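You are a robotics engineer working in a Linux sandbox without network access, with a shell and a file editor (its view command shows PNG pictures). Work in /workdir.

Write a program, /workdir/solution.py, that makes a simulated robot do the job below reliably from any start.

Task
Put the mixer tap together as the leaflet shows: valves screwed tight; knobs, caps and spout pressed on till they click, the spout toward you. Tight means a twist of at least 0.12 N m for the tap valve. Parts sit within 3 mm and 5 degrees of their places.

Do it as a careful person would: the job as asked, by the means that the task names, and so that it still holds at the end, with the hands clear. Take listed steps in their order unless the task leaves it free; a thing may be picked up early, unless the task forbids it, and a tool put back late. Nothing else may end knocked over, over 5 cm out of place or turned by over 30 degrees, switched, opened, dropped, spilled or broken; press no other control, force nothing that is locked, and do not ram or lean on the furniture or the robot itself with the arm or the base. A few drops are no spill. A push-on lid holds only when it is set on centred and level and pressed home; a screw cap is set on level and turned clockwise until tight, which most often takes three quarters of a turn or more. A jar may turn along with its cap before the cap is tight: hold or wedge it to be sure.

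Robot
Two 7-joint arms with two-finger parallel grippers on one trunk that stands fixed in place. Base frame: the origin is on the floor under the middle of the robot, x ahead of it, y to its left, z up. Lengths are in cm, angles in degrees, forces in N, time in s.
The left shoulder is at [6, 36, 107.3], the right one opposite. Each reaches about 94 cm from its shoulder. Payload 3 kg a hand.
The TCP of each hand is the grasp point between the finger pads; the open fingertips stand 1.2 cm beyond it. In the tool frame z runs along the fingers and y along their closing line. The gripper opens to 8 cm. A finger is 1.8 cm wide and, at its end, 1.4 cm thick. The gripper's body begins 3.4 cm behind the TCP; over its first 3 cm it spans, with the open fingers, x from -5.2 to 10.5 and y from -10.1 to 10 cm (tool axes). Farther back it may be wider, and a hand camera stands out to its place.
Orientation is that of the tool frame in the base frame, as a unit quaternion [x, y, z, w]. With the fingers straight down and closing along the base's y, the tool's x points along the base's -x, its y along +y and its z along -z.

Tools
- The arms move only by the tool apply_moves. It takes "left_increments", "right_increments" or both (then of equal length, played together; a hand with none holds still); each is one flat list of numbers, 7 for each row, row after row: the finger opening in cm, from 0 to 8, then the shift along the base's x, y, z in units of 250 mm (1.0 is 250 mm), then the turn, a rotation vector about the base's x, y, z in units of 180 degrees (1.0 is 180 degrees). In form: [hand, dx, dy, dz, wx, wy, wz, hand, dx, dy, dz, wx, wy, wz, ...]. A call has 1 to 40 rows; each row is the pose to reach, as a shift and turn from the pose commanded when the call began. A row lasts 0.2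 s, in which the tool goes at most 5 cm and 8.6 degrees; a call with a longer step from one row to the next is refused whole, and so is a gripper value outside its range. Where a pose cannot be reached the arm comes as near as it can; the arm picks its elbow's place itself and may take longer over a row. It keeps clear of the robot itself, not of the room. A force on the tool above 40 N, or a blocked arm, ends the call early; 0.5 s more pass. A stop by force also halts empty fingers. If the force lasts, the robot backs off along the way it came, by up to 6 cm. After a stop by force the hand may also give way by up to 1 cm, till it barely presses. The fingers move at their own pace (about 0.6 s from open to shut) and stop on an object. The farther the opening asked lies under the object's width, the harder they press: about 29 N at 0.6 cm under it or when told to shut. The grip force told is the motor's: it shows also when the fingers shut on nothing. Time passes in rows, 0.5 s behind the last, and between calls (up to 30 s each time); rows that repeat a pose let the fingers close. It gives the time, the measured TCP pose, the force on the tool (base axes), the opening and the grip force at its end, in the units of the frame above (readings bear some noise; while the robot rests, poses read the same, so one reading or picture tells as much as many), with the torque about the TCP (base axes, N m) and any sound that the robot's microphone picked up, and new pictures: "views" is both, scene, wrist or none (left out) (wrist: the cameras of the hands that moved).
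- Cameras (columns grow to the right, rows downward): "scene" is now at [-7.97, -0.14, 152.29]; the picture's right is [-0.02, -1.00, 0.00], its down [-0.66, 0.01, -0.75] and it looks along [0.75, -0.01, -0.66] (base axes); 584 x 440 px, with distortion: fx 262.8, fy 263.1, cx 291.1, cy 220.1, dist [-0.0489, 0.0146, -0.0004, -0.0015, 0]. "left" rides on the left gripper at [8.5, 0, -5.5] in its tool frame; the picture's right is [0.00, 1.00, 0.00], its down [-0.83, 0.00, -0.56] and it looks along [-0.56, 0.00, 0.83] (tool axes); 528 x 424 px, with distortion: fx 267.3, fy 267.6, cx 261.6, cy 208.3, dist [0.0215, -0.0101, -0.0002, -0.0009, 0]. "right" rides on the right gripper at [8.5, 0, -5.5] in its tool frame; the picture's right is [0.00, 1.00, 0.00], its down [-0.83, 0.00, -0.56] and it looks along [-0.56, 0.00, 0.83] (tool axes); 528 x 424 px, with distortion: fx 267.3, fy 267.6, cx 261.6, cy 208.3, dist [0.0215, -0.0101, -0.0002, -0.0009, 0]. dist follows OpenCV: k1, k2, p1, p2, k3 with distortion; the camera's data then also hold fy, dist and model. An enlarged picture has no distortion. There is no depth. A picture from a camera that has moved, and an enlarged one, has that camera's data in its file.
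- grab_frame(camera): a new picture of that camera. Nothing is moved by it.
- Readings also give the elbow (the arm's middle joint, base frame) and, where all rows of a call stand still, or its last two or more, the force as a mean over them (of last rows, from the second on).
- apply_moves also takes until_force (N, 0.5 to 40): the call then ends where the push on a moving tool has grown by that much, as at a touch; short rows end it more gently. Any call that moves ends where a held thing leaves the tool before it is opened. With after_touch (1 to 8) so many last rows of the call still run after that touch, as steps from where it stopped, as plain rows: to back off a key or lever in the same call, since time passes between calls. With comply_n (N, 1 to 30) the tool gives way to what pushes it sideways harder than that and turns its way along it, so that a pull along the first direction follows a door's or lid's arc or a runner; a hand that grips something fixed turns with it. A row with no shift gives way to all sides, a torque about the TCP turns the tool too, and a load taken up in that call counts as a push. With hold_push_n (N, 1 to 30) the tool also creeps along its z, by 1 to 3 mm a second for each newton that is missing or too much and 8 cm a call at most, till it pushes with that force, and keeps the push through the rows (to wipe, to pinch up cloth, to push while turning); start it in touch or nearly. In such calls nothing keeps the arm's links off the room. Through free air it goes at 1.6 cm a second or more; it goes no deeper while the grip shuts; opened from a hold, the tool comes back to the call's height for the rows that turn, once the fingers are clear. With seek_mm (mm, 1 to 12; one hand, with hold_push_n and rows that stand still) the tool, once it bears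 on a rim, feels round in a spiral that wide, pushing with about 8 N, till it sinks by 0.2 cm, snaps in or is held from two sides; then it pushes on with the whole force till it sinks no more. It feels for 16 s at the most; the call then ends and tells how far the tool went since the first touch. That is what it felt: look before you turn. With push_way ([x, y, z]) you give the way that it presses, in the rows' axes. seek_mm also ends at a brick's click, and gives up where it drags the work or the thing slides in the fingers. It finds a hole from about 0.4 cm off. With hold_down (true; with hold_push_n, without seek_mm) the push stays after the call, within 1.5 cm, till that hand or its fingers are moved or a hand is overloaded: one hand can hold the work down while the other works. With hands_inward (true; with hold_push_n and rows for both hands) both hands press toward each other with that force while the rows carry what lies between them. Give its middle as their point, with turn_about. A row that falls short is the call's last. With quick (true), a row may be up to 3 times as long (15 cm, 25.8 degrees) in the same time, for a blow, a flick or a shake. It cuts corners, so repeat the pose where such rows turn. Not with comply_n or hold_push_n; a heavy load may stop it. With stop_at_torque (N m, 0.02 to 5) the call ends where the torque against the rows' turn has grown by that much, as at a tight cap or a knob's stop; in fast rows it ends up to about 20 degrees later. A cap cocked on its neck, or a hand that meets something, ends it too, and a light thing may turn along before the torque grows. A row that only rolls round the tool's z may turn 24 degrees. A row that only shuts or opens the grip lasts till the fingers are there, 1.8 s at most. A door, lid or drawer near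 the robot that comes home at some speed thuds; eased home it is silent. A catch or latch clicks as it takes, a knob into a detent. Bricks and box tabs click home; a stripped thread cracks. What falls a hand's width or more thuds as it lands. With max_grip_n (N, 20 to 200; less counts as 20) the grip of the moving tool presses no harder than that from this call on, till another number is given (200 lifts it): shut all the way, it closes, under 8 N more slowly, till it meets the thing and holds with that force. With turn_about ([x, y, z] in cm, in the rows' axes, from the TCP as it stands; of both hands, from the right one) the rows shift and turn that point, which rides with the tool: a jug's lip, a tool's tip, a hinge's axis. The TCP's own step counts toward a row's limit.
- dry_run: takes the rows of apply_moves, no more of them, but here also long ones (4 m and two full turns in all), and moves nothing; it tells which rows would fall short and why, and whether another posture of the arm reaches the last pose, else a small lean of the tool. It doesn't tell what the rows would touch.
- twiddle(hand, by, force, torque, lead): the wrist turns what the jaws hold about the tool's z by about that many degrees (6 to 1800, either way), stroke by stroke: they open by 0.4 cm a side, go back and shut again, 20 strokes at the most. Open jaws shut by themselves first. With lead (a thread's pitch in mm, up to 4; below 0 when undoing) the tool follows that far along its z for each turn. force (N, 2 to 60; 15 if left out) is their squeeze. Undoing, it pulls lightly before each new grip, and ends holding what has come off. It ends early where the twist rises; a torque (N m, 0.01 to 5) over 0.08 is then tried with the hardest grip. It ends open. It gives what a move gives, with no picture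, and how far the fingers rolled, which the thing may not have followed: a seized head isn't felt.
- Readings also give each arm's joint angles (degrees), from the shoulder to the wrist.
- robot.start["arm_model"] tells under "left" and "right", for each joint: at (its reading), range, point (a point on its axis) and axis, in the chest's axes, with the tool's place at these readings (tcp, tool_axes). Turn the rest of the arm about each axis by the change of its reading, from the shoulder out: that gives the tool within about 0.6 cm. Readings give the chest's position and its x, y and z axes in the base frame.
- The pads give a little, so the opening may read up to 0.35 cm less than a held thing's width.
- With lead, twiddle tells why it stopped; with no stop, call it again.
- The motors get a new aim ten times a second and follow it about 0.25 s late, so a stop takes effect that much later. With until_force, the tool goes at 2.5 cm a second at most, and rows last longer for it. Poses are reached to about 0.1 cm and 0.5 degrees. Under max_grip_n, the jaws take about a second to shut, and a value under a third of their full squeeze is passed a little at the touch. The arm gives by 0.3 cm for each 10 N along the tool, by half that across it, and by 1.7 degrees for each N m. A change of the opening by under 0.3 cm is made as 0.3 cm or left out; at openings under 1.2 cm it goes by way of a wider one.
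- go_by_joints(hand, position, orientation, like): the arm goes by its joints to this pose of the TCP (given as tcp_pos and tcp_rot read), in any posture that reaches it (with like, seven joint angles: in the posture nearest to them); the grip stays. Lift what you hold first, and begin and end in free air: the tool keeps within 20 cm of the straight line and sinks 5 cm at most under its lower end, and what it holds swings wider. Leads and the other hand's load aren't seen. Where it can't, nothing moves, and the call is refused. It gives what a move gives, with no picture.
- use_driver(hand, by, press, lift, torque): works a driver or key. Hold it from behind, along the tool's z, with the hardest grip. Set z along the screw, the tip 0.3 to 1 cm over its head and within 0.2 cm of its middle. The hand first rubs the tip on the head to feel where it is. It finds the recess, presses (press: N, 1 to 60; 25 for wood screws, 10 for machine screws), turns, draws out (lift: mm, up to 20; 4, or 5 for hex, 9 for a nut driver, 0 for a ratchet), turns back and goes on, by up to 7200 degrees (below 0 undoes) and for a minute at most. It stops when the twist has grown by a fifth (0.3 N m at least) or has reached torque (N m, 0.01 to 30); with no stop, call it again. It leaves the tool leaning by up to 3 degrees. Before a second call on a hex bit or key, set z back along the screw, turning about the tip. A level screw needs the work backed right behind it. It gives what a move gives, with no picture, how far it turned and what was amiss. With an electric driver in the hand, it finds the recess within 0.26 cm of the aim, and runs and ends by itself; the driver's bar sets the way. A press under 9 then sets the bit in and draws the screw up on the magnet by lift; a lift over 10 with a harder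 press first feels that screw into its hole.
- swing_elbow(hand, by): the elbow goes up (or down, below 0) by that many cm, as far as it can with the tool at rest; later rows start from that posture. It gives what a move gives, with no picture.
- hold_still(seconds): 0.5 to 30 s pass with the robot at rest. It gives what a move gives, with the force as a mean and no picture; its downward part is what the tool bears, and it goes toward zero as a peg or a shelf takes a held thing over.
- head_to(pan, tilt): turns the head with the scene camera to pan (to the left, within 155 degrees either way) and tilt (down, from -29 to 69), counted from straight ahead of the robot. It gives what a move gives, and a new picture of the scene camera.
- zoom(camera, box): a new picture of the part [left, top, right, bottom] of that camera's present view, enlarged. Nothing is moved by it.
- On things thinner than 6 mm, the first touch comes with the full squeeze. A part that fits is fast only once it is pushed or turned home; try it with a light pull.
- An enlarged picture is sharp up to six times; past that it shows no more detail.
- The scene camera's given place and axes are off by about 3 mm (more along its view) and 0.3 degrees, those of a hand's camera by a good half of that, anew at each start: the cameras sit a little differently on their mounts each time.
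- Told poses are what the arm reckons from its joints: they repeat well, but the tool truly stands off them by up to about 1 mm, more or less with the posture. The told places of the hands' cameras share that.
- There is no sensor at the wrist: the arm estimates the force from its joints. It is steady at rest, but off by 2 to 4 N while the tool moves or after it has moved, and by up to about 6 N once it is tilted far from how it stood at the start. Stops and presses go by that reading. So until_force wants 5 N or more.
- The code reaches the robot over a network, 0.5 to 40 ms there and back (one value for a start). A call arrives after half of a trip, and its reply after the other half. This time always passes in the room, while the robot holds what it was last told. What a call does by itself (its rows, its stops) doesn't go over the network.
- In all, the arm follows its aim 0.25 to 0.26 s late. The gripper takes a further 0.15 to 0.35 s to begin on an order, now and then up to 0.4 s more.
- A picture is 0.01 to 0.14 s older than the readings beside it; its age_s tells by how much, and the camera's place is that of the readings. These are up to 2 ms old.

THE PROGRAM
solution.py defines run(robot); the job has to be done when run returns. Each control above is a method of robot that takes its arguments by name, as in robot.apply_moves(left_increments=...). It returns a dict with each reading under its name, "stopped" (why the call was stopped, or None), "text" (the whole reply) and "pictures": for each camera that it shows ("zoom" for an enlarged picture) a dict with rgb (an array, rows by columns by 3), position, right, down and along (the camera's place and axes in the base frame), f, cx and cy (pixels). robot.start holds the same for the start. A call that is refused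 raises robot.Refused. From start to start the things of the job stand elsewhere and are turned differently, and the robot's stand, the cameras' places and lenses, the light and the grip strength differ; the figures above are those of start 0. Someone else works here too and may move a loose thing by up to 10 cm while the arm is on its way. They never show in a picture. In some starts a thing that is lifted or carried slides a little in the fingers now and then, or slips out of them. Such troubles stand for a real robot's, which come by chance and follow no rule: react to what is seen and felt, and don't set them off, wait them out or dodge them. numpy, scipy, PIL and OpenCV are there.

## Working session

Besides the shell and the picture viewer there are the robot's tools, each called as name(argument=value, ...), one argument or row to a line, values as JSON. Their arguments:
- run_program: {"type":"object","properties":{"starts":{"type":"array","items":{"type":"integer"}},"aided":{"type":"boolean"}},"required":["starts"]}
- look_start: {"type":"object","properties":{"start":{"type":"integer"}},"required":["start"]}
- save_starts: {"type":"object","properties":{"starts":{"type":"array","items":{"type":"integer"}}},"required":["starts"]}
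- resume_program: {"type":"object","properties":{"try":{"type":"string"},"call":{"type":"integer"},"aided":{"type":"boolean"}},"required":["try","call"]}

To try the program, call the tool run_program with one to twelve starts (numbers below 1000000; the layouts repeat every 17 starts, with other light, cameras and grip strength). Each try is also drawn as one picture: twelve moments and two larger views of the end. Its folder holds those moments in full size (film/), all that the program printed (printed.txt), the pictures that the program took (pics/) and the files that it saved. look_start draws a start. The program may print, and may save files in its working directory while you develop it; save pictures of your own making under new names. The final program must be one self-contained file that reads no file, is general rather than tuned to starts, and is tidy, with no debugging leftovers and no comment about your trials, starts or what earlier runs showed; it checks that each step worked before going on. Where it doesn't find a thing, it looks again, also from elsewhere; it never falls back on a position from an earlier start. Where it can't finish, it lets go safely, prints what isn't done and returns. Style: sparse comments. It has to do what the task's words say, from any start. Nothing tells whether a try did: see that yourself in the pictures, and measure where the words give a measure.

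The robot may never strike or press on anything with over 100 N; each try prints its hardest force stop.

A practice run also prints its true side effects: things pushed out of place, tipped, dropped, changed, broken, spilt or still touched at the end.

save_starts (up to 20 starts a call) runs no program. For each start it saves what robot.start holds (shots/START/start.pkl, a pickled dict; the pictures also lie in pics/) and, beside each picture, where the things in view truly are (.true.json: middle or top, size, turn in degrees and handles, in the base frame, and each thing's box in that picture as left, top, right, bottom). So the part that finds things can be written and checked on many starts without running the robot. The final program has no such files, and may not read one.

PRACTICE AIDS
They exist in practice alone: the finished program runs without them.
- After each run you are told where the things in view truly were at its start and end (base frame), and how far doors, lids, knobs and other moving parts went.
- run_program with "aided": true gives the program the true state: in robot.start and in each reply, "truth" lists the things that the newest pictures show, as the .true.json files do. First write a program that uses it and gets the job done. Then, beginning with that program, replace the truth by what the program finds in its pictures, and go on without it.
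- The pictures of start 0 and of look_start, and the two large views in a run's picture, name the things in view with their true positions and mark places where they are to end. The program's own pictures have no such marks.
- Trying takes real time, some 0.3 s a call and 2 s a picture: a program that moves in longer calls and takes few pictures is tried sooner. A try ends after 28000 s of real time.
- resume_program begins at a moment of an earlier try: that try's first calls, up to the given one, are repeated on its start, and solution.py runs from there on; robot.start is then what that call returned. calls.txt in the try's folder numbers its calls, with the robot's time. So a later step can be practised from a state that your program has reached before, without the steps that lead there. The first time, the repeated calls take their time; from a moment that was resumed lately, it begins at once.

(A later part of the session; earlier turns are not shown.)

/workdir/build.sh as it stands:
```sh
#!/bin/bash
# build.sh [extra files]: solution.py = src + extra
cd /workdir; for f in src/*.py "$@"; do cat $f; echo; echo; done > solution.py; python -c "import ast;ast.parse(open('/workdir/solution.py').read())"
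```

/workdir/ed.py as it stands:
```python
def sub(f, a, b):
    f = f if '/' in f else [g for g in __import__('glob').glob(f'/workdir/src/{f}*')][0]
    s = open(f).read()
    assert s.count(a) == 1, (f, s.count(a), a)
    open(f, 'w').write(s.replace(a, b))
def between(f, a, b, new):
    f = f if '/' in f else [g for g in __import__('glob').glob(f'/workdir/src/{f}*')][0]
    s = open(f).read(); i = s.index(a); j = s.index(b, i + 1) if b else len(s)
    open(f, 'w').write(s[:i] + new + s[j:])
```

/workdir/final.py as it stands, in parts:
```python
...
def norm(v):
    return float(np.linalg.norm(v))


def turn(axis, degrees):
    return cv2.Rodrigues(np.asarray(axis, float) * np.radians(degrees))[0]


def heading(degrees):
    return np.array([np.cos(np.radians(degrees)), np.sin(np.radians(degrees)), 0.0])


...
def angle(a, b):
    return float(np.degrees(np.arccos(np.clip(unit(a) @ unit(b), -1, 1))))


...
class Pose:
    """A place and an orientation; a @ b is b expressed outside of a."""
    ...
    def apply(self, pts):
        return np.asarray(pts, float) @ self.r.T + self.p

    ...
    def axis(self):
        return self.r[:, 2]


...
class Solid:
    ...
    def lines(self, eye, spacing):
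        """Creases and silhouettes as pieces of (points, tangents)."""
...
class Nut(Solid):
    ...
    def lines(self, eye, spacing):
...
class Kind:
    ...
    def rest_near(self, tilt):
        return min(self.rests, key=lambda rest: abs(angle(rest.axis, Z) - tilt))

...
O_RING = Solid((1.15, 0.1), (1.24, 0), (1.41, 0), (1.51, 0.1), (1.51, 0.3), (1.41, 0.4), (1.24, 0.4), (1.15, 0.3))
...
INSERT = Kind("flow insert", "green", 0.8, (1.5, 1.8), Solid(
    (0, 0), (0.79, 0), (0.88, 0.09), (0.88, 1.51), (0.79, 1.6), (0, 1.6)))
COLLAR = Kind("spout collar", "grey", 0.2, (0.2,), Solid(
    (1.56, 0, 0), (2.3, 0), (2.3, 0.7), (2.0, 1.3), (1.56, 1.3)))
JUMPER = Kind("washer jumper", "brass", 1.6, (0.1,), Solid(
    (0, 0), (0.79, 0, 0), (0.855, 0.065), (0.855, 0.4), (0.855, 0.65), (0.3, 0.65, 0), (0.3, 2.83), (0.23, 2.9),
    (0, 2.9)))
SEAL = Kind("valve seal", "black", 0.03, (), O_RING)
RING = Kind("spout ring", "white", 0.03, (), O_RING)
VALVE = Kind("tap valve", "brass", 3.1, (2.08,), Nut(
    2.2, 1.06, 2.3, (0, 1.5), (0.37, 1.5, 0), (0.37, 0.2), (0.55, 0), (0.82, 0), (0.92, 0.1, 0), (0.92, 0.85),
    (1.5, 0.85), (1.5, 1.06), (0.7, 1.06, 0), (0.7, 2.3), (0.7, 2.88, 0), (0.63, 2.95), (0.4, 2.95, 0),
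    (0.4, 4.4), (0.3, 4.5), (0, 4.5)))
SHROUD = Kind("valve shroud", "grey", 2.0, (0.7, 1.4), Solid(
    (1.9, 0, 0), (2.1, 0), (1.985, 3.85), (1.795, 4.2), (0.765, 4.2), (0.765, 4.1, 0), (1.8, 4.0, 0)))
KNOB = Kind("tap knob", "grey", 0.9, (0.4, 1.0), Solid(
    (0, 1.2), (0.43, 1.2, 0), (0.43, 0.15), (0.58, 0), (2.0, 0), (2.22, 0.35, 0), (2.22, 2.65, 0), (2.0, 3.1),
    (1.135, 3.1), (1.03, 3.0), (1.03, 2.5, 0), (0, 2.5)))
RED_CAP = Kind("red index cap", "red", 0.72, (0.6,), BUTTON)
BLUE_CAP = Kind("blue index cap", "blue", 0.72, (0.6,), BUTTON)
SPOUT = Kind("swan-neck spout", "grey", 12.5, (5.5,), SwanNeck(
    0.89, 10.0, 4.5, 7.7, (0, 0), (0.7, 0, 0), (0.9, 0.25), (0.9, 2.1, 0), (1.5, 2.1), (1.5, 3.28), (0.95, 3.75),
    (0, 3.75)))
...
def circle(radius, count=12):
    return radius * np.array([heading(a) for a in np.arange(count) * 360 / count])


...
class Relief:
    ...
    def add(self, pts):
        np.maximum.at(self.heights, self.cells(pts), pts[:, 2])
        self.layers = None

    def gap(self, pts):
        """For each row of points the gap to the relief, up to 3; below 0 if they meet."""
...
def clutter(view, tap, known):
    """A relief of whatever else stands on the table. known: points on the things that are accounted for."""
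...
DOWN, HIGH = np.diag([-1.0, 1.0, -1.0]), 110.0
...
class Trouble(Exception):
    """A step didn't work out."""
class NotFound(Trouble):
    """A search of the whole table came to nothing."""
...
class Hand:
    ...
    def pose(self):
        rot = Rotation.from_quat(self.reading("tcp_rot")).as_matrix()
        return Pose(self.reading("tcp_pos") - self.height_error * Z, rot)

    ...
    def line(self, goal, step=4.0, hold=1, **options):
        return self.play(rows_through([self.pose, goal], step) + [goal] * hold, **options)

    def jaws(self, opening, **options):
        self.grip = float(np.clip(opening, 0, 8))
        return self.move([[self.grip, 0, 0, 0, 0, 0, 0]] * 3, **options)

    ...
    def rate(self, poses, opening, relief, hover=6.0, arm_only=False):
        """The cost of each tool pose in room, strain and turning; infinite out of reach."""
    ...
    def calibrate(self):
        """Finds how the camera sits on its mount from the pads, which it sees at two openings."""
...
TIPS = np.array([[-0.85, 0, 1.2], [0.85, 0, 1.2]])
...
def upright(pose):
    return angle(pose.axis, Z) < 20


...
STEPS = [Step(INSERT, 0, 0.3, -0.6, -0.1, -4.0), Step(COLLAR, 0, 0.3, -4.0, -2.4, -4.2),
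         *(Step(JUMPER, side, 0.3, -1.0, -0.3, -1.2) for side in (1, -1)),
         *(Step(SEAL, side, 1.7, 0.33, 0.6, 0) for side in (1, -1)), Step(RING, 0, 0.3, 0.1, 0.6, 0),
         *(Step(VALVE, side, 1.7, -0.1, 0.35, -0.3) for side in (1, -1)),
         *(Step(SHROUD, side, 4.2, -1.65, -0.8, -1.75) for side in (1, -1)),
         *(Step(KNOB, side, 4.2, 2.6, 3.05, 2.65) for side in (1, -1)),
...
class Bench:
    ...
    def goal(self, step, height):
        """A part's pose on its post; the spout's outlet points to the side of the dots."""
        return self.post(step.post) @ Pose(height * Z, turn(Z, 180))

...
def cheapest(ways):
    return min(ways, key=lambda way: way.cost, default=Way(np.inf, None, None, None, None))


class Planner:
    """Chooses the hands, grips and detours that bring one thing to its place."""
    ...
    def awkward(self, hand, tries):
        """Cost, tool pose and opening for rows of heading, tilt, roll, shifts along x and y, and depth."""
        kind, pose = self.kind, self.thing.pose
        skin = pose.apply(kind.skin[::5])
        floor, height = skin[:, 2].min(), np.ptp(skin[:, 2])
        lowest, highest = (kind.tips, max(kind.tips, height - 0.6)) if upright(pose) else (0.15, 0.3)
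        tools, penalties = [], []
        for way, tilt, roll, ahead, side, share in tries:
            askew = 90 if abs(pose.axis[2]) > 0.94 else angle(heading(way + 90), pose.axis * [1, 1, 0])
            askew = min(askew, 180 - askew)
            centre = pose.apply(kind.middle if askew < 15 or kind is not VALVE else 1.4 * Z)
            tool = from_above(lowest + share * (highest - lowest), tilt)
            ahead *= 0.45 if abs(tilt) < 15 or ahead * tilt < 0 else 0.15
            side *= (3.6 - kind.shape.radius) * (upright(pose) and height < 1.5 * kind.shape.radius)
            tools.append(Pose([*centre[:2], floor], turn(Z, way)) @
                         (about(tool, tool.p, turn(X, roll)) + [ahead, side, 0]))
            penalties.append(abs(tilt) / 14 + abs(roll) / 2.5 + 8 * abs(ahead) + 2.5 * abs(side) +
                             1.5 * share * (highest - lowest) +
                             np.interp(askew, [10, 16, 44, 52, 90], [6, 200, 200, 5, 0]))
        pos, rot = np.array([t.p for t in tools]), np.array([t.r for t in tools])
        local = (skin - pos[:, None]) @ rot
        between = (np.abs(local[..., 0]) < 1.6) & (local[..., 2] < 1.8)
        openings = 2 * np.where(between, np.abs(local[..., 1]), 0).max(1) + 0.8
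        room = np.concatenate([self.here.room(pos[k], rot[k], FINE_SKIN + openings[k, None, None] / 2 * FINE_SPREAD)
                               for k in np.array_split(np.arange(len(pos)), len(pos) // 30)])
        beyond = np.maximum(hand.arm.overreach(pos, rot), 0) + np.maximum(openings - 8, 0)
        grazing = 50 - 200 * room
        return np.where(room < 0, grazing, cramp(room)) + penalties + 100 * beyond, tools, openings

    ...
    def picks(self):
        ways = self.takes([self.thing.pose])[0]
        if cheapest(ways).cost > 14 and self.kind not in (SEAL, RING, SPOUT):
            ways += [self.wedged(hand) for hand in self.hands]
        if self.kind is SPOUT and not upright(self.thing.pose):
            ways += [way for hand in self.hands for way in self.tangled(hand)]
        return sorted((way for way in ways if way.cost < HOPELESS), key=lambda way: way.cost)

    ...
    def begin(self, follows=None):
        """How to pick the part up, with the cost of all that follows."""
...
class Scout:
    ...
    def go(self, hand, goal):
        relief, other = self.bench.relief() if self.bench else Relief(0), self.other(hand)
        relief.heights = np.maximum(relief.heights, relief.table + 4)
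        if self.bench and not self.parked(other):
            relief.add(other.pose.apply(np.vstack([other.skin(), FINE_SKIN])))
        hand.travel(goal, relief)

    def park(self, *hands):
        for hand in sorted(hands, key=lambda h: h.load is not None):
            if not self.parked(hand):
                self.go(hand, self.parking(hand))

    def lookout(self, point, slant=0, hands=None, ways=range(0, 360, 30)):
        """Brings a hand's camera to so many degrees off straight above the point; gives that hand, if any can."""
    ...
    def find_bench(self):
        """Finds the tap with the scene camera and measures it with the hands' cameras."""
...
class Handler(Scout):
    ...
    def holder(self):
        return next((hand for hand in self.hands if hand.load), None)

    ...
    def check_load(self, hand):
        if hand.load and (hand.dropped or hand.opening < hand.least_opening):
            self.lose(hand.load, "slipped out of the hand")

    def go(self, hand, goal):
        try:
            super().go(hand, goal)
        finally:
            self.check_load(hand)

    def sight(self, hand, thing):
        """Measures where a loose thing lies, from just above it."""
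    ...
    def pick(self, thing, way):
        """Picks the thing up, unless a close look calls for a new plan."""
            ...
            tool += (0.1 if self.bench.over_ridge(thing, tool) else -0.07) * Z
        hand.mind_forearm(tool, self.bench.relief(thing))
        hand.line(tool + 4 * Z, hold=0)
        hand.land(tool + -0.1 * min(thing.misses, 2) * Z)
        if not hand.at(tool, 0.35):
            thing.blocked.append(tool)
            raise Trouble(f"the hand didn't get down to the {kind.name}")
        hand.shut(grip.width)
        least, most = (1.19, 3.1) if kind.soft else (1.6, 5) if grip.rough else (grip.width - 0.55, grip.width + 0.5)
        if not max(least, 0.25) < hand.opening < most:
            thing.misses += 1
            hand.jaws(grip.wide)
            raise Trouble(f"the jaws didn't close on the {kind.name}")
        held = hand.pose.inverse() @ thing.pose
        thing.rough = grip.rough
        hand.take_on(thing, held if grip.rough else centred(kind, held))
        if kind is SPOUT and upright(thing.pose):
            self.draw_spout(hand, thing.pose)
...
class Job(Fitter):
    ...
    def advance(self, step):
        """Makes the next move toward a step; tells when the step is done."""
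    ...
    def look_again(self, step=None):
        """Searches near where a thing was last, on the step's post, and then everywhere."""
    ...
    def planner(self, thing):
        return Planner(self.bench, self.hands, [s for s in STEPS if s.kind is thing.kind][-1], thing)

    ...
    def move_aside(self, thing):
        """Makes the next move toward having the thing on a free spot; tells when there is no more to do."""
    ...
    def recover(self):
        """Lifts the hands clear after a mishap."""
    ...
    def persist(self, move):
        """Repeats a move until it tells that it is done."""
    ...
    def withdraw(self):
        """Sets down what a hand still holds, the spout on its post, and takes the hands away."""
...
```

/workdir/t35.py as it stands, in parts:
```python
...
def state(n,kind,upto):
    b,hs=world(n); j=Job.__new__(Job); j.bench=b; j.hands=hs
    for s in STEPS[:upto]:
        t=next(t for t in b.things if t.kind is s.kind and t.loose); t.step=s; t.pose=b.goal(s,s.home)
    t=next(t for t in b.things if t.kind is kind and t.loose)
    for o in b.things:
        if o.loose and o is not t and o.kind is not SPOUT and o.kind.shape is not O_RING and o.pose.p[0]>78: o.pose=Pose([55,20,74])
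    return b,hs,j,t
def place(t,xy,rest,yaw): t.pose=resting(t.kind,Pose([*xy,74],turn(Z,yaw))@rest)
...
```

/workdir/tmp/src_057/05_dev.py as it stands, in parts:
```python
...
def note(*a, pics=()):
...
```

```bash
cd /workdir && python - <<'E'
from ed import *
sub('70','''        lowest, highest = (kind.tips, max(kind.tips, height - 0.6)) if upright(pose) else (0.15, 0.3)
        tools, penalties = [], []
''','''        lowest, on_end, level = kind.tips if upright(pose) else 0.15, abs(pose.axis[2]) > 0.94, abs(pose.axis[2]) < 0.1
        tools, penalties = [], []
''')
sub('70','''            askew = 90 if abs(pose.axis[2]) > 0.94 else angle(heading(way + 90), pose.axis * [1, 1, 0])
            askew = min(askew, 180 - askew)
''','''            askew = 90 if on_end else angle(heading(way + 90), pose.axis * [1, 1, 0])
            askew = min(askew, 180 - askew)
            highest = height - 0.6 if on_end else 0.3 if not level else 0.7 * height if askew < 15 else height / 2 - 0.4
            highest = max(highest, lowest)
''')
E
./build.sh; timeout 100 python t35.py; cat > t36.py <<'E'
from t35 import *
import multiprocessing as mp
CASES={'shroud':(SHROUD,10),'knob':(KNOB,12),'cap':(BLUE_CAP,14),'seal':(SEAL,5),'valve':(VALVE,8),'jumper':(JUMPER,3),'insert':(INSERT,0),'collar':(COLLAR,1),'ring':(RING,6)}
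def work(a):
    name,tilt,yaw=a.split(','); kind,upto=CASES[name]
    b,hs,j,t=state(0,kind,upto); lines=[a]
    for x in (83,85.5,88):
        row=[]
        for y in (-5,0,5,10):
            place(t,(x,y),kind.rest_near(float(tilt)),float(yaw)); row.append(cheapest(j.planner(t).picks()).cost)
        lines.append(f'x={x}: '+' '.join(f'{c:4.0f}' for c in row))
    return '   '.join(lines)
if __name__=='__main__':
    with mp.Pool(2) as p:
        for r in p.imap(work,sys.argv[1:]): print(r,flush=True)
E
OMP_NUM_THREADS=1 timeout 480 python t36.py shroud,0,0 shroud,90,90 shroud,90,0 knob,90,90 knob,180,0 cap,0,0 cap,180,0 seal,0,0 valve,108,0 valve,108,90 jumper,104,0 insert,90,90
```

```text
[0, 92, 180]
[ 0.14  0.99 -0.03] 23 room 0.50 over -0.22 ax [ 0.36 -0.01 -0.93] y [-0.02 -1.    0.01] d [ 0.2 -0.   2.2] w 5.4 | 31 room 0.50 over 0.02 ax [ 0.33  0.13 -0.93] y [-0.22 -0.95 -0.21] d [ 0.  -0.   2.3] w 5.3
[-0.14 -0.99 -0.03] 23 room 0.50 over -0.33 ax [ 0.36 -0.02 -0.93] y [-0.02 -1.    0.01] d [ 0.2 -0.   2.3] w 5.3 | 31 room 0.50 over 0.02 ax [ 0.33  0.13 -0.93] y [-0.22 -0.95 -0.21] d [ 0.  -0.   2.3] w 6.1
[0. 0. 1.] 12 room 0.75 over -0.32 ax [ 0.35 -0.02 -0.94] y [ 0.01 -1.    0.02] d [0.1 0.  2.9] w 4.8 | 15 room 0.50 over -0.38 ax [ 0.42  0.01 -0.91] y [-0.   -1.   -0.01] d [ 0.1 -0.   2.8] w 4.9
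shroud,0,0   x=83:   12   17   21   12   x=85.5:    6   14   11    6   x=88:    8   16   11    4
shroud,90,90   x=83:   21   26   63   24   x=85.5:   18   25   23   17   x=88:   19   40   19   16
shroud,90,0   x=83:   17   83   82   16   x=85.5:   13   31   18   12   x=88:   10  inf   10    9
knob,90,90   x=83:   24   35   45   28   x=85.5:   19   26   23   21   x=88:   19   40   25   18
knob,180,0   x=83:   15   35   54   26   x=85.5:   11   21   17   13   x=88:   13   53   19   14
cap,0,0   x=83:   17  inf   55   57   x=85.5:   16   90   26   16   x=88:   22  inf  inf   32
cap,180,0   x=83:   73  inf  inf   78   x=85.5:   17  inf   27   14   x=88:   27  inf  inf   37
seal,0,0   x=83:  inf  inf  inf  inf   x=85.5:  inf  inf  inf  inf   x=88:  inf  inf  inf  inf
valve,108,0   x=83:   77  inf  inf  inf   x=85.5:   24  inf   76   20   x=88:   44  inf   56   17
valve,108,90   x=83:  inf  inf  inf  inf   x=85.5:   28  inf   55   18   x=88:   44  inf   77   20
jumper,104,0   x=83:   65  inf  inf  inf   x=85.5:   16  inf   27   12   x=88:   25  inf   28   11
insert,90,90   x=83:   30  inf   86   27   x=85.5:   18   59   23   16   x=88:   21  inf   22   16
```

```bash
cd /workdir && python - <<'E'
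from ed import *
sub('70','''            ahead *= 0.45 if abs(tilt) < 15 or ahead * tilt < 0 else 0.15
''','''            ahead *= 0.45 if (abs(tilt) < 15 or ahead * tilt < 0) and not ring else 0.15
            roll *= not ring
''')
sub('70','''        kind, pose = self.kind, self.thing.pose
        skin = pose''','''        kind, pose, ring = self.kind, self.thing.pose, self.kind.shape is O_RING
        skin = pose''')
sub('70','''        if cheapest(ways).cost > 14 and self.kind not in (SEAL, RING, SPOUT):''','''        if cheapest(ways).cost > (60 if self.kind.shape is O_RING else 14) and self.kind is not SPOUT:''')
E
./build.sh; OMP_NUM_THREADS=1 timeout 480 python t36.py seal,0,0 ring,0,0 collar,0,0 collar,180,0 jumper,0,0 insert,0,0
```

```text
seal,0,0   x=83:   15  inf  inf   90   x=85.5:   64  inf   65   13   x=88:   67  inf   69   64
ring,0,0   x=83:   15  inf  inf   90   x=85.5:   64  inf   65   13   x=88:   67  inf   69   64
collar,0,0   x=83:   14  inf   87   74   x=85.5:   11   62   17   12   x=88:   15  inf   18    9
collar,180,0   x=83:   19  inf  inf   72   x=85.5:   11   82   20   11   x=88:   16  inf   17    9
jumper,0,0   x=83:   12   23   20    8   x=85.5:    7   19   11    6   x=88:    9   28   12    5
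insert,0,0   x=83:   15  inf  inf   24   x=85.5:   10   54   17   10   x=88:   14  inf   16    6
```

```bash
cd /workdir && python - <<'E'
from ed import *
sub('80','''        least, most = (1.19, 3.1) if kind.soft else (1.6, 5) if grip.rough else (grip.width - 0.55, grip.width + 0.5)
''','''        least, most = (1.19, 3.1) if kind.soft else (grip.width - 0.55, grip.width + 0.5)
        if grip.rough:
            least, most = 1.6 if kind is SPOUT else 0.4, 5.4
''')
E
cat > x14.py <<'E'
# experiment: parts dropped behind the tap
import os
_RNG = np.random.default_rng(int.from_bytes(os.urandom(4), 'little'))
def _behind(self, hand):
    t, b = hand.load, self.bench
    relief = b.relief()
    for _ in range(12):
        y = _RNG.uniform(-6, -1) if hand.name == "right" else _RNG.uniform(3, 10)
        spot = np.array([_RNG.uniform(83, 86.5), y, b.table])
        if relief.gap((spot + circle(2.3) + 0.1 * Z)[None])[0] <= 0: continue
        tools = []
        for h, way, tilt in itertools.product((1, 2, 3, 4.5, 6), (150, 165, 180, 195, 210, -30, -15, 0, 15, 30), (-40, -30, -22, 22, 30, 40)):
            rot = turn(Z, way) @ turn(Y, tilt) @ DOWN
            pts = Pose(0 * Z, rot).apply(np.vstack([t.held.apply(t.kind.skin), TIPS]))
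            tools.append(Pose(spot - [*(rot @ t.held.apply(t.kind.middle))[:2], pts[:, 2].min() - h], rot))
        cost = hand.rate(tools, 6, relief, 3) + np.array([p.p[2] for p in tools]) * 1.5 - 115
        if cost.min() < 20: break
    else:
        note("NOSPOT"); return False
    tool = tools[cost.argmin()]
    self.go(hand, tool + 3 * Z); hand.line(tool, step=1.5, until_force=10)
    hand.jaws(max(hand.opening, 2.2 * t.kind.soft) + 1.6); hand.line(hand.pose + 4 * Z); hand.jaws(0); hand.dropped = True
    note("DROP", t.kind.name, spot, tool.p)
    try: self.check_load(hand)
    except Trouble: pass
    return True
def _assemble(self):
    for hand in self.hands:
        hand.calibrate()
        hand.grip = 8.0
    self.park(*self.hands)
    self.find_bench()
    self.clue = self.bench.tap.p
    b = self.bench
    for t in b.things:
        if t.kind in (SHROUD,) and t.pose and t.pose.p[0] > 80 and -6 < t.pose.p[1] < 12:
            self.persist(lambda: self.move_aside(t))
    for step in STEPS[2:4]:
        self.persist(lambda: self.advance(step))
    def giveup(t, e):
        note("GIVEUP", t.kind.name, e)
        self.withdraw()
        if t.pose: b.clutter.add(t.pose.apply(t.kind.skin))
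        b.things.remove(t)
    for step in STEPS[4:7]:
        self.persist(lambda: self.advance(step) or self.holder())
        t = self.holder().load
        try:
            _behind(self, self.holder())
            for _ in range(7):
                try:
                    if t.loose and t.pose is None: self.look_again(step)
                    if not self.holder():
                        way = Planner(b, self.hands, step, t).begin(); note("plan", t.kind.name, way.cost, way.hand and way.grip.tilt)
                        if way.hand is None: raise NotFound("no way")
                        self.pick(t, way)
                    elif self.advance(step): break
                except NotFound: raise
                except Trouble as e:
                    note("TROUBLE", e); self.recover()
            else: raise Trouble("too many")
            note("RECOVERED", t.kind.name)
        except Trouble as e:
            giveup(t, e)
    for step in STEPS[7:11]:
        b.clutter.add(b.goal(step, step.home).apply(step.kind.skin))
    for t in [t for t in b.things if t.kind in (SHROUD, KNOB)] + [t for t in b.things if t.kind is RED_CAP]:
        try:
            self.persist(lambda: self.holder() or self.move_aside(t))
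            if not self.holder(): continue
            if not _behind(self, self.holder()):
                self.persist(lambda: self.move_aside(t)); continue
            self.look_again()
            p0 = t.pose.p
            for _ in range(2):
                if norm(t.pose.p - p0) < 4: self.persist(lambda: self.move_aside(t))
            if norm(t.pose.p - p0) < 4: raise Trouble("no way")
            hand = self.lookout(t.middle, 24); self.sight(hand, t)
            note("RECOVERED", t.kind.name)
        except Trouble as e:
            giveup(t, e)
Job.assemble = _assemble
E
./build.sh x14.py
```

```text
(no output)
```

run_program(
  starts=[0,2,4,6,11,16],
  aided=true,
)

```text
start 0: the program ran to its end; ended at 1732 s after 512 calls; force stops 0; side effects: none; picture: runs/059_start0/film.png
truly, at the start (base frame, cm): valve seal middle [70.4, -23.0, 76.4], turned 173.0 degrees; valve seal middle [75.4, -23.7, 76.4], turned 173.0 degrees; spout ring middle [80.3, -24.3, 76.4], turned 173.0 degrees; spout collar middle [64.7, 3.5, 74.6], turned 126.0 degrees; flow insert middle [58.4, -8.1, 74.8], turned 17.0 degrees; washer jumper middle [63.8, 12.3, 75.4], turned 37.0 degrees; valve shroud middle [85.7, 23.3, 76.1], turned 55.0 degrees; washer jumper middle [81.6, -10.1, 75.4], turned 25.0 degrees; valve shroud middle [86.2, 4.7, 76.1], turned 147.0 degrees; tap valve middle [64.1, -5.1, 75.1], turned 39.0 degrees; tap knob middle [72.8, 27.3, 75.5], turned 81.0 degrees; red index cap middle [90.0, 29.7, 74.8], turned 1.0 degrees; tap valve middle [69.9, -4.3, 75.1], turned -83.0 degrees; tap knob middle [64.4, 23.3, 75.5], turned -144.0 degrees; blue index cap middle [69.7, -11.2, 74.8], turned -70.0 degrees; swan-neck spout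 middle [89.6, -25.5, 83.1], turned 83.0 degrees
truly, at the end (base frame, cm): valve seal middle [87.3, -1.0, 74.2], turned -2.0 degrees; spout collar middle [64.7, 3.5, 74.6], turned 126.0 degrees; flow insert middle [58.4, -8.1, 74.8], turned 17.0 degrees; washer jumper middle [76.0, 12.6, 81.6], turned 8.0 degrees; valve shroud middle [95.4, 4.4, 76.1], turned -38.0 degrees; washer jumper middle [76.0, -2.7, 81.6], turned 25.0 degrees; valve shroud middle [61.0, -22.0, 76.1], turned 174.0 degrees; tap valve middle [64.1, -5.1, 75.1], turned 39.0 degrees; tap knob middle [94.0, 12.0, 75.6], turned -108.0 degrees; red index cap middle [82.6, 4.0, 74.7], turned -154.0 degrees; tap valve middle [69.9, -4.3, 75.1], turned -83.0 degrees; tap knob middle [91.6, 2.5, 75.6], turned 100.0 degrees; blue index cap middle [69.7, -11.2, 74.8], turned -70.0 degrees; swan-neck spout middle [89.6, -25.5, 83.1], turned 82.0 degrees; igniter button cap middle [61.0, 65.6, 75.6], turned 180.0 degrees; hob knob middle [61.2, 55.2, 75.2], turned -110.0 degrees
Trying again: the washer jumper is no longer where it was.
Not fitted: flow insert, spout collar, valve seal, valve seal, spout ring, tap valve, tap valve, valve shroud, valve shroud, tap knob, tap knob, red index cap, blue index cap, swan-neck spout.

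start 2: the program ran to its end; ended at 1272 s after 405 calls; force stops 0; side effects: none; picture: runs/059_start2/film.png
truly, at the start (base frame, cm): valve seal middle [64.2, -21.8, 76.4], turned -173.0 degrees; valve seal middle [69.1, -21.2, 76.4], turned -173.0 degrees; spout ring middle [74.1, -20.7, 76.4], turned -173.0 degrees; spout collar middle [62.9, 4.1, 74.6], turned 173.0 degrees; flow insert middle [57.4, 9.0, 74.8], turned -22.0 degrees; washer jumper middle [63.1, 20.1, 75.4], turned -178.0 degrees; valve shroud middle [85.4, 24.2, 76.1], turned 155.0 degrees; washer jumper middle [61.4, -9.8, 75.4], turned 179.0 degrees; valve shroud middle [64.7, -4.1, 76.1], turned -80.0 degrees; tap valve middle [66.2, 13.4, 75.1], turned 180.0 degrees; tap knob middle [84.2, 39.4, 75.5], turned 173.0 degrees; red index cap middle [74.1, 29.4, 74.8], turned 27.0 degrees; tap valve middle [73.0, -8.0, 75.1], turned -13.0 degrees; tap knob middle [67.1, 35.4, 75.5], turned -85.0 degrees; blue index cap middle [87.7, -5.4, 74.8], turned -157.0 degrees; swan-neck spout middle [83.3, -19.6, 83.1], turned 97.0 degrees
truly, at the end (base frame, cm): spout collar middle [62.9, 4.1, 74.6], turned 173.0 degrees; flow insert middle [57.4, 9.0, 74.8], turned -22.0 degrees; washer jumper middle [76.0, 17.6, 81.6], turned -179.0 degrees; valve shroud middle [91.0, 16.8, 76.1], turned -128.0 degrees; washer jumper middle [76.0, 2.3, 81.6], turned -166.0 degrees; valve shroud middle [95.0, 10.5, 76.1], turned 82.0 degrees; tap valve middle [66.2, 13.4, 75.1], turned 180.0 degrees; tap knob middle [89.6, 0.6, 76.2], turned -127.0 degrees; red index cap middle [90.6, 12.9, 74.7], turned -52.0 degrees; tap valve middle [73.0, -8.0, 75.1], turned -13.0 degrees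; tap knob middle [92.8, -1.8, 75.6], turned -5.0 degrees; blue index cap middle [87.7, -5.4, 74.8], turned -158.0 degrees; swan-neck spout middle [83.3, -19.6, 83.1], turned 96.0 degrees; hob knob middle [61.2, 60.2, 75.2], turned -110.0 degrees; igniter button cap middle [61.0, 70.6, 75.6], turned 180.0 degrees
Trying again: the left forearm hangs too low.
Trying again: the hand didn't get down to the red index cap.
Trying again: the left forearm hangs too low.
Trying again: the hand didn't get down to the red index cap.
Trying again: the left forearm hangs too low.
Trying again: the hand didn't get down to the red index cap.
Trying again: the hand didn't get down to the red index cap.
Not fitted: flow insert, spout collar, tap valve, tap valve, valve shroud, valve shroud, tap knob, tap knob, red index cap, blue index cap, swan-neck spout.

start 4: the program ran to its end; ended at 1696 s after 541 calls; force stops 1, the hardest at 40 N; side effects: none; picture: runs/059_start4/film.png
truly, at the start (base frame, cm): valve seal middle [75.8, -24.3, 76.4], turned 171.0 degrees; valve seal middle [80.7, -25.1, 76.4], turned 171.0 degrees; spout ring middle [85.7, -25.9, 76.4], turned 171.0 degrees; spout collar middle [73.5, 21.7, 74.6], turned -116.0 degrees; flow insert middle [79.8, 24.4, 74.8], turned -170.0 degrees; washer jumper middle [84.6, -8.0, 75.4], turned -14.0 degrees; valve shroud middle [80.5, 18.6, 76.1], turned -92.0 degrees; washer jumper middle [72.8, -14.3, 75.4], turned 174.0 degrees; valve shroud middle [88.5, 10.2, 76.1], turned -9.0 degrees; tap valve middle [84.5, 30.5, 75.1], turned -117.0 degrees; tap knob middle [62.8, 13.4, 75.5], turned 17.0 degrees; red index cap middle [65.2, 24.0, 74.8], turned -82.0 degrees; tap valve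 middle [67.7, 2.6, 75.1], turned 134.0 degrees; tap knob middle [69.8, 30.6, 75.5], turned 42.0 degrees; blue index cap middle [78.3, -11.2, 74.8], turned -15.0 degrees; swan-neck spout middle [94.8, -27.4, 83.1], turned 81.0 degrees
truly, at the end (base frame, cm): spout collar middle [73.5, 21.7, 74.6], turned -116.0 degrees; flow insert middle [79.8, 24.4, 74.8], turned -170.0 degrees; washer jumper middle [76.0, -2.6, 81.6], turned -14.0 degrees; valve shroud middle [61.0, -2.5, 76.0], turned -52.0 degrees; valve shroud middle [90.8, -0.2, 76.1], turned 101.0 degrees; tap valve middle [84.5, 30.5, 75.1], turned -117.0 degrees; tap knob middle [92.2, 9.4, 75.6], turned -27.0 degrees; red index cap middle [61.2, -20.4, 74.8], turned 93.0 degrees; tap valve middle [67.7, 2.6, 75.1], turned 134.0 degrees; tap knob middle [84.9, 3.3, 75.5], turned 115.0 degrees; blue index cap middle [78.3, -11.2, 74.8], turned -15.0 degrees; swan-neck spout middle [94.8, -27.4, 83.1], turned 81.0 degrees; igniter button cap middle [61.0, 65.6, 75.6], turned 180.0 degrees; hob knob middle [61.2, 55.2, 75.2], turned -110.0 degrees; battery middle [61.0, 74.2, 76.5], turned 180.0 degrees
Trying again: the tap knob slipped out of the hand.
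Trying again: the jaws didn't close on the tap knob.
Trying again: the jaws didn't close on the tap knob.
Trying again: the tap knob slipped out of the hand.
Not fitted: flow insert, spout collar, tap valve, tap valve, valve shroud, valve shroud, tap knob, tap knob, red index cap, blue index cap, swan-neck spout.

start 6: the program ran to its end; ended at 35 s after 41 calls; force stops 0; side effects: none; picture: runs/059_start6/film.png
truly, at the start (base frame, cm): valve seal middle [70.6, -24.1, 76.4], turned 171.0 degrees; valve seal middle [75.5, -24.8, 76.4], turned 171.0 degrees; spout ring middle [80.5, -25.6, 76.4], turned 171.0 degrees; spout collar middle [83.1, -14.3, 74.6], turned 142.0 degrees; flow insert middle [58.9, 46.6, 74.8], turned -135.0 degrees; washer jumper middle [66.7, 15.3, 75.4], turned -30.0 degrees; valve shroud middle [67.0, 25.6, 76.1], turned -11.0 degrees; washer jumper middle [62.5, -4.7, 75.4], turned 142.0 degrees; valve shroud middle [87.6, -5.1, 76.1], turned 109.0 degrees; tap valve middle [83.7, 35.3, 75.1], turned 43.0 degrees; tap knob middle [73.0, 32.6, 75.5], turned 157.0 degrees; red index cap middle [86.6, 22.4, 74.8], turned 174.0 degrees; tap valve middle [62.3, 7.7, 75.1], turned -136.0 degrees; tap knob middle [79.9, 24.2, 75.5], turned 142.0 degrees; blue index cap middle [55.3, -4.7, 74.7], turned -144.0 degrees; swan-neck spout middle [89.6, -27.0, 83.1], turned 81.0 degrees
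truly, at the end (base frame, cm): valve seal middle [70.6, -24.1, 76.4], turned 171.0 degrees; spout ring middle [80.5, -25.6, 76.4], turned 171.0 degrees; spout collar middle [83.1, -14.3, 74.6], turned 142.0 degrees; flow insert middle [58.9, 46.6, 74.8], turned -135.0 degrees; washer jumper middle [66.7, 15.3, 75.4], turned -30.0 degrees; valve shroud middle [67.0, 25.6, 76.1], turned -11.0 degrees; washer jumper middle [62.5, -4.7, 75.4], turned 142.0 degrees; valve shroud middle [87.6, -5.1, 76.1], turned 109.0 degrees; tap valve middle [83.7, 35.3, 75.1], turned 43.0 degrees; tap knob middle [73.0, 32.6, 75.5], turned 157.0 degrees; red index cap middle [86.6, 22.4, 74.8], turned 174.0 degrees; tap valve middle [62.3, 7.7, 75.1], turned -136.0 degrees; tap knob middle [79.9, 24.2, 75.5], turned 142.0 degrees; blue index cap middle [55.3, -4.7, 74.7], turned -144.0 degrees; swan-neck spout middle [89.6, -27.0, 83.1], turned 81.0 degrees; igniter button cap middle [61.0, 65.6, 75.6], turned 180.0 degrees
Stopped: the tap isn't in sight.
Not fitted: flow insert, spout collar, washer jumper, washer jumper, valve seal, valve seal, spout ring, tap valve, tap valve, valve shroud, valve shroud, tap knob, tap knob, red index cap, blue index cap, swan-neck spout.

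start 11: the program ran to its end; ended at 1738 s after 535 calls; force stops 0; side effects: none; picture: runs/059_start11/film.png
truly, at the start (base frame, cm): valve seal middle [62.0, -24.4, 76.4], turned -171.0 degrees; valve seal middle [67.0, -23.6, 76.4], turned -171.0 degrees; spout ring middle [71.9, -22.9, 76.4], turned -171.0 degrees; spout collar middle [61.6, -7.5, 74.6], turned -95.0 degrees; flow insert middle [68.4, -10.4, 74.8], turned -55.0 degrees; washer jumper middle [62.8, 15.6, 75.4], turned 13.0 degrees; valve shroud middle [87.8, 20.1, 76.1], turned 152.0 degrees; washer jumper middle [67.4, 8.6, 75.4], turned 75.0 degrees; valve shroud middle [83.0, 5.4, 76.1], turned -69.0 degrees; tap valve middle [61.8, 32.4, 75.1], turned -79.0 degrees; tap knob middle [78.6, 24.6, 75.5], turned -176.0 degrees; red index cap middle [63.5, 20.2, 74.8], turned 68.0 degrees; tap valve middle [61.6, 4.4, 75.1], turned -38.0 degrees; tap knob middle [71.8, 35.1, 75.5], turned -140.0 degrees; blue index cap middle [85.3, -1.4, 74.8], turned -44.0 degrees; swan-neck spout middle [81.1, -21.5, 83.1], turned 99.0 degrees
truly, at the end (base frame, cm): spout collar middle [61.6, -7.5, 74.6], turned -95.0 degrees; flow insert middle [68.4, -10.4, 74.8], turned -55.0 degrees; washer jumper middle [76.1, 12.6, 81.6], turned 12.0 degrees; valve shroud middle [61.1, 12.5, 76.1], turned 28.0 degrees; washer jumper middle [76.0, -2.6, 81.6], turned 60.0 degrees; valve shroud middle [60.9, -1.0, 76.1], turned -79.0 degrees; tap valve middle [61.8, 32.4, 75.1], turned -79.0 degrees; tap knob middle [87.9, 2.3, 76.2], turned 139.0 degrees; red index cap middle [68.7, 23.1, 74.8], turned -12.0 degrees; tap valve middle [61.6, 4.4, 75.1], turned -38.0 degrees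; tap knob middle [91.3, 5.8, 76.5], turned -124.0 degrees; swan-neck spout middle [81.1, -21.5, 83.1], turned 99.0 degrees; igniter button cap middle [61.0, 65.6, 75.6], turned 180.0 degrees; hob knob middle [61.2, 55.2, 75.2], turned -110.0 degrees; battery middle [61.0, 74.2, 76.5], turned 180.0 degrees
Not fitted: flow insert, spout collar, valve seal, spout ring, tap valve, tap valve, valve shroud, valve shroud, tap knob, tap knob, red index cap, blue index cap, swan-neck spout.

start 16: the program ran to its end; ended at 1364 s after 437 calls; force stops 0; side effects: none; picture: runs/059_start16/film.png
truly, at the start (base frame, cm): valve seal middle [73.1, -21.0, 76.4], turned -169.0 degrees; valve seal middle [78.0, -20.0, 76.4], turned -169.0 degrees; spout ring middle [82.9, -19.1, 76.4], turned -169.0 degrees; spout collar middle [60.8, 2.3, 74.6], turned 179.0 degrees; flow insert middle [79.8, 27.8, 74.8], turned -4.0 degrees; washer jumper middle [81.3, -5.3, 75.4], turned 134.0 degrees; valve shroud middle [62.0, 24.2, 76.1], turned -14.0 degrees; washer jumper middle [58.4, -16.0, 75.4], turned -104.0 degrees; valve shroud middle [86.9, 16.7, 76.1], turned -65.0 degrees; tap valve middle [70.9, 41.5, 75.1], turned -124.0 degrees; tap knob middle [79.5, 36.9, 75.5], turned -81.0 degrees; red index cap middle [60.7, 36.6, 74.8], turned 81.0 degrees; tap valve middle [63.3, -9.2, 75.1], turned 125.0 degrees; tap knob middle [72.3, 27.9, 75.5], turned -4.0 degrees; blue index cap middle [58.4, -3.8, 74.8], turned 96.0 degrees; swan-neck spout middle [92.1, -17.3, 83.1], turned 101.0 degrees
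truly, at the end (base frame, cm): valve seal middle [76.0, 2.4, 81.6], turned -147.0 degrees; valve seal middle [76.0, 17.6, 81.6], turned 10.0 degrees; spout ring middle [76.0, 10.0, 84.0], turned -122.0 degrees; spout collar middle [60.8, 2.3, 74.6], turned 179.0 degrees; flow insert middle [79.8, 27.8, 74.8], turned -4.0 degrees; washer jumper middle [75.9, 2.4, 81.6], turned 133.0 degrees; valve shroud middle [61.0, -18.3, 76.1], turned 145.0 degrees; valve shroud middle [83.5, 0.7, 76.1], turned 128.0 degrees; tap valve middle [70.9, 41.5, 75.1], turned -124.0 degrees; tap knob middle [91.9, 10.3, 75.6], turned -168.0 degrees; red index cap middle [92.6, 6.0, 74.7], turned -96.0 degrees; tap valve middle [63.3, -9.2, 75.1], turned 125.0 degrees; tap knob middle [92.3, -0.6, 76.2], turned 113.0 degrees; blue index cap middle [58.4, -3.8, 74.8], turned 96.0 degrees; swan-neck spout middle [92.1, -17.3, 83.1], turned 101.0 degrees; hob knob middle [61.2, 60.2, 75.2], turned -110.0 degrees
Trying again: the jaws didn't close on the valve shroud.
Trying again: the valve shroud is no longer where it was.
Trying again: the valve shroud slipped out of the hand.
Not fitted: flow insert, spout collar, tap valve, tap valve, valve shroud, valve shroud, tap knob, tap knob, red index cap, blue index cap, swan-neck spout.
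```

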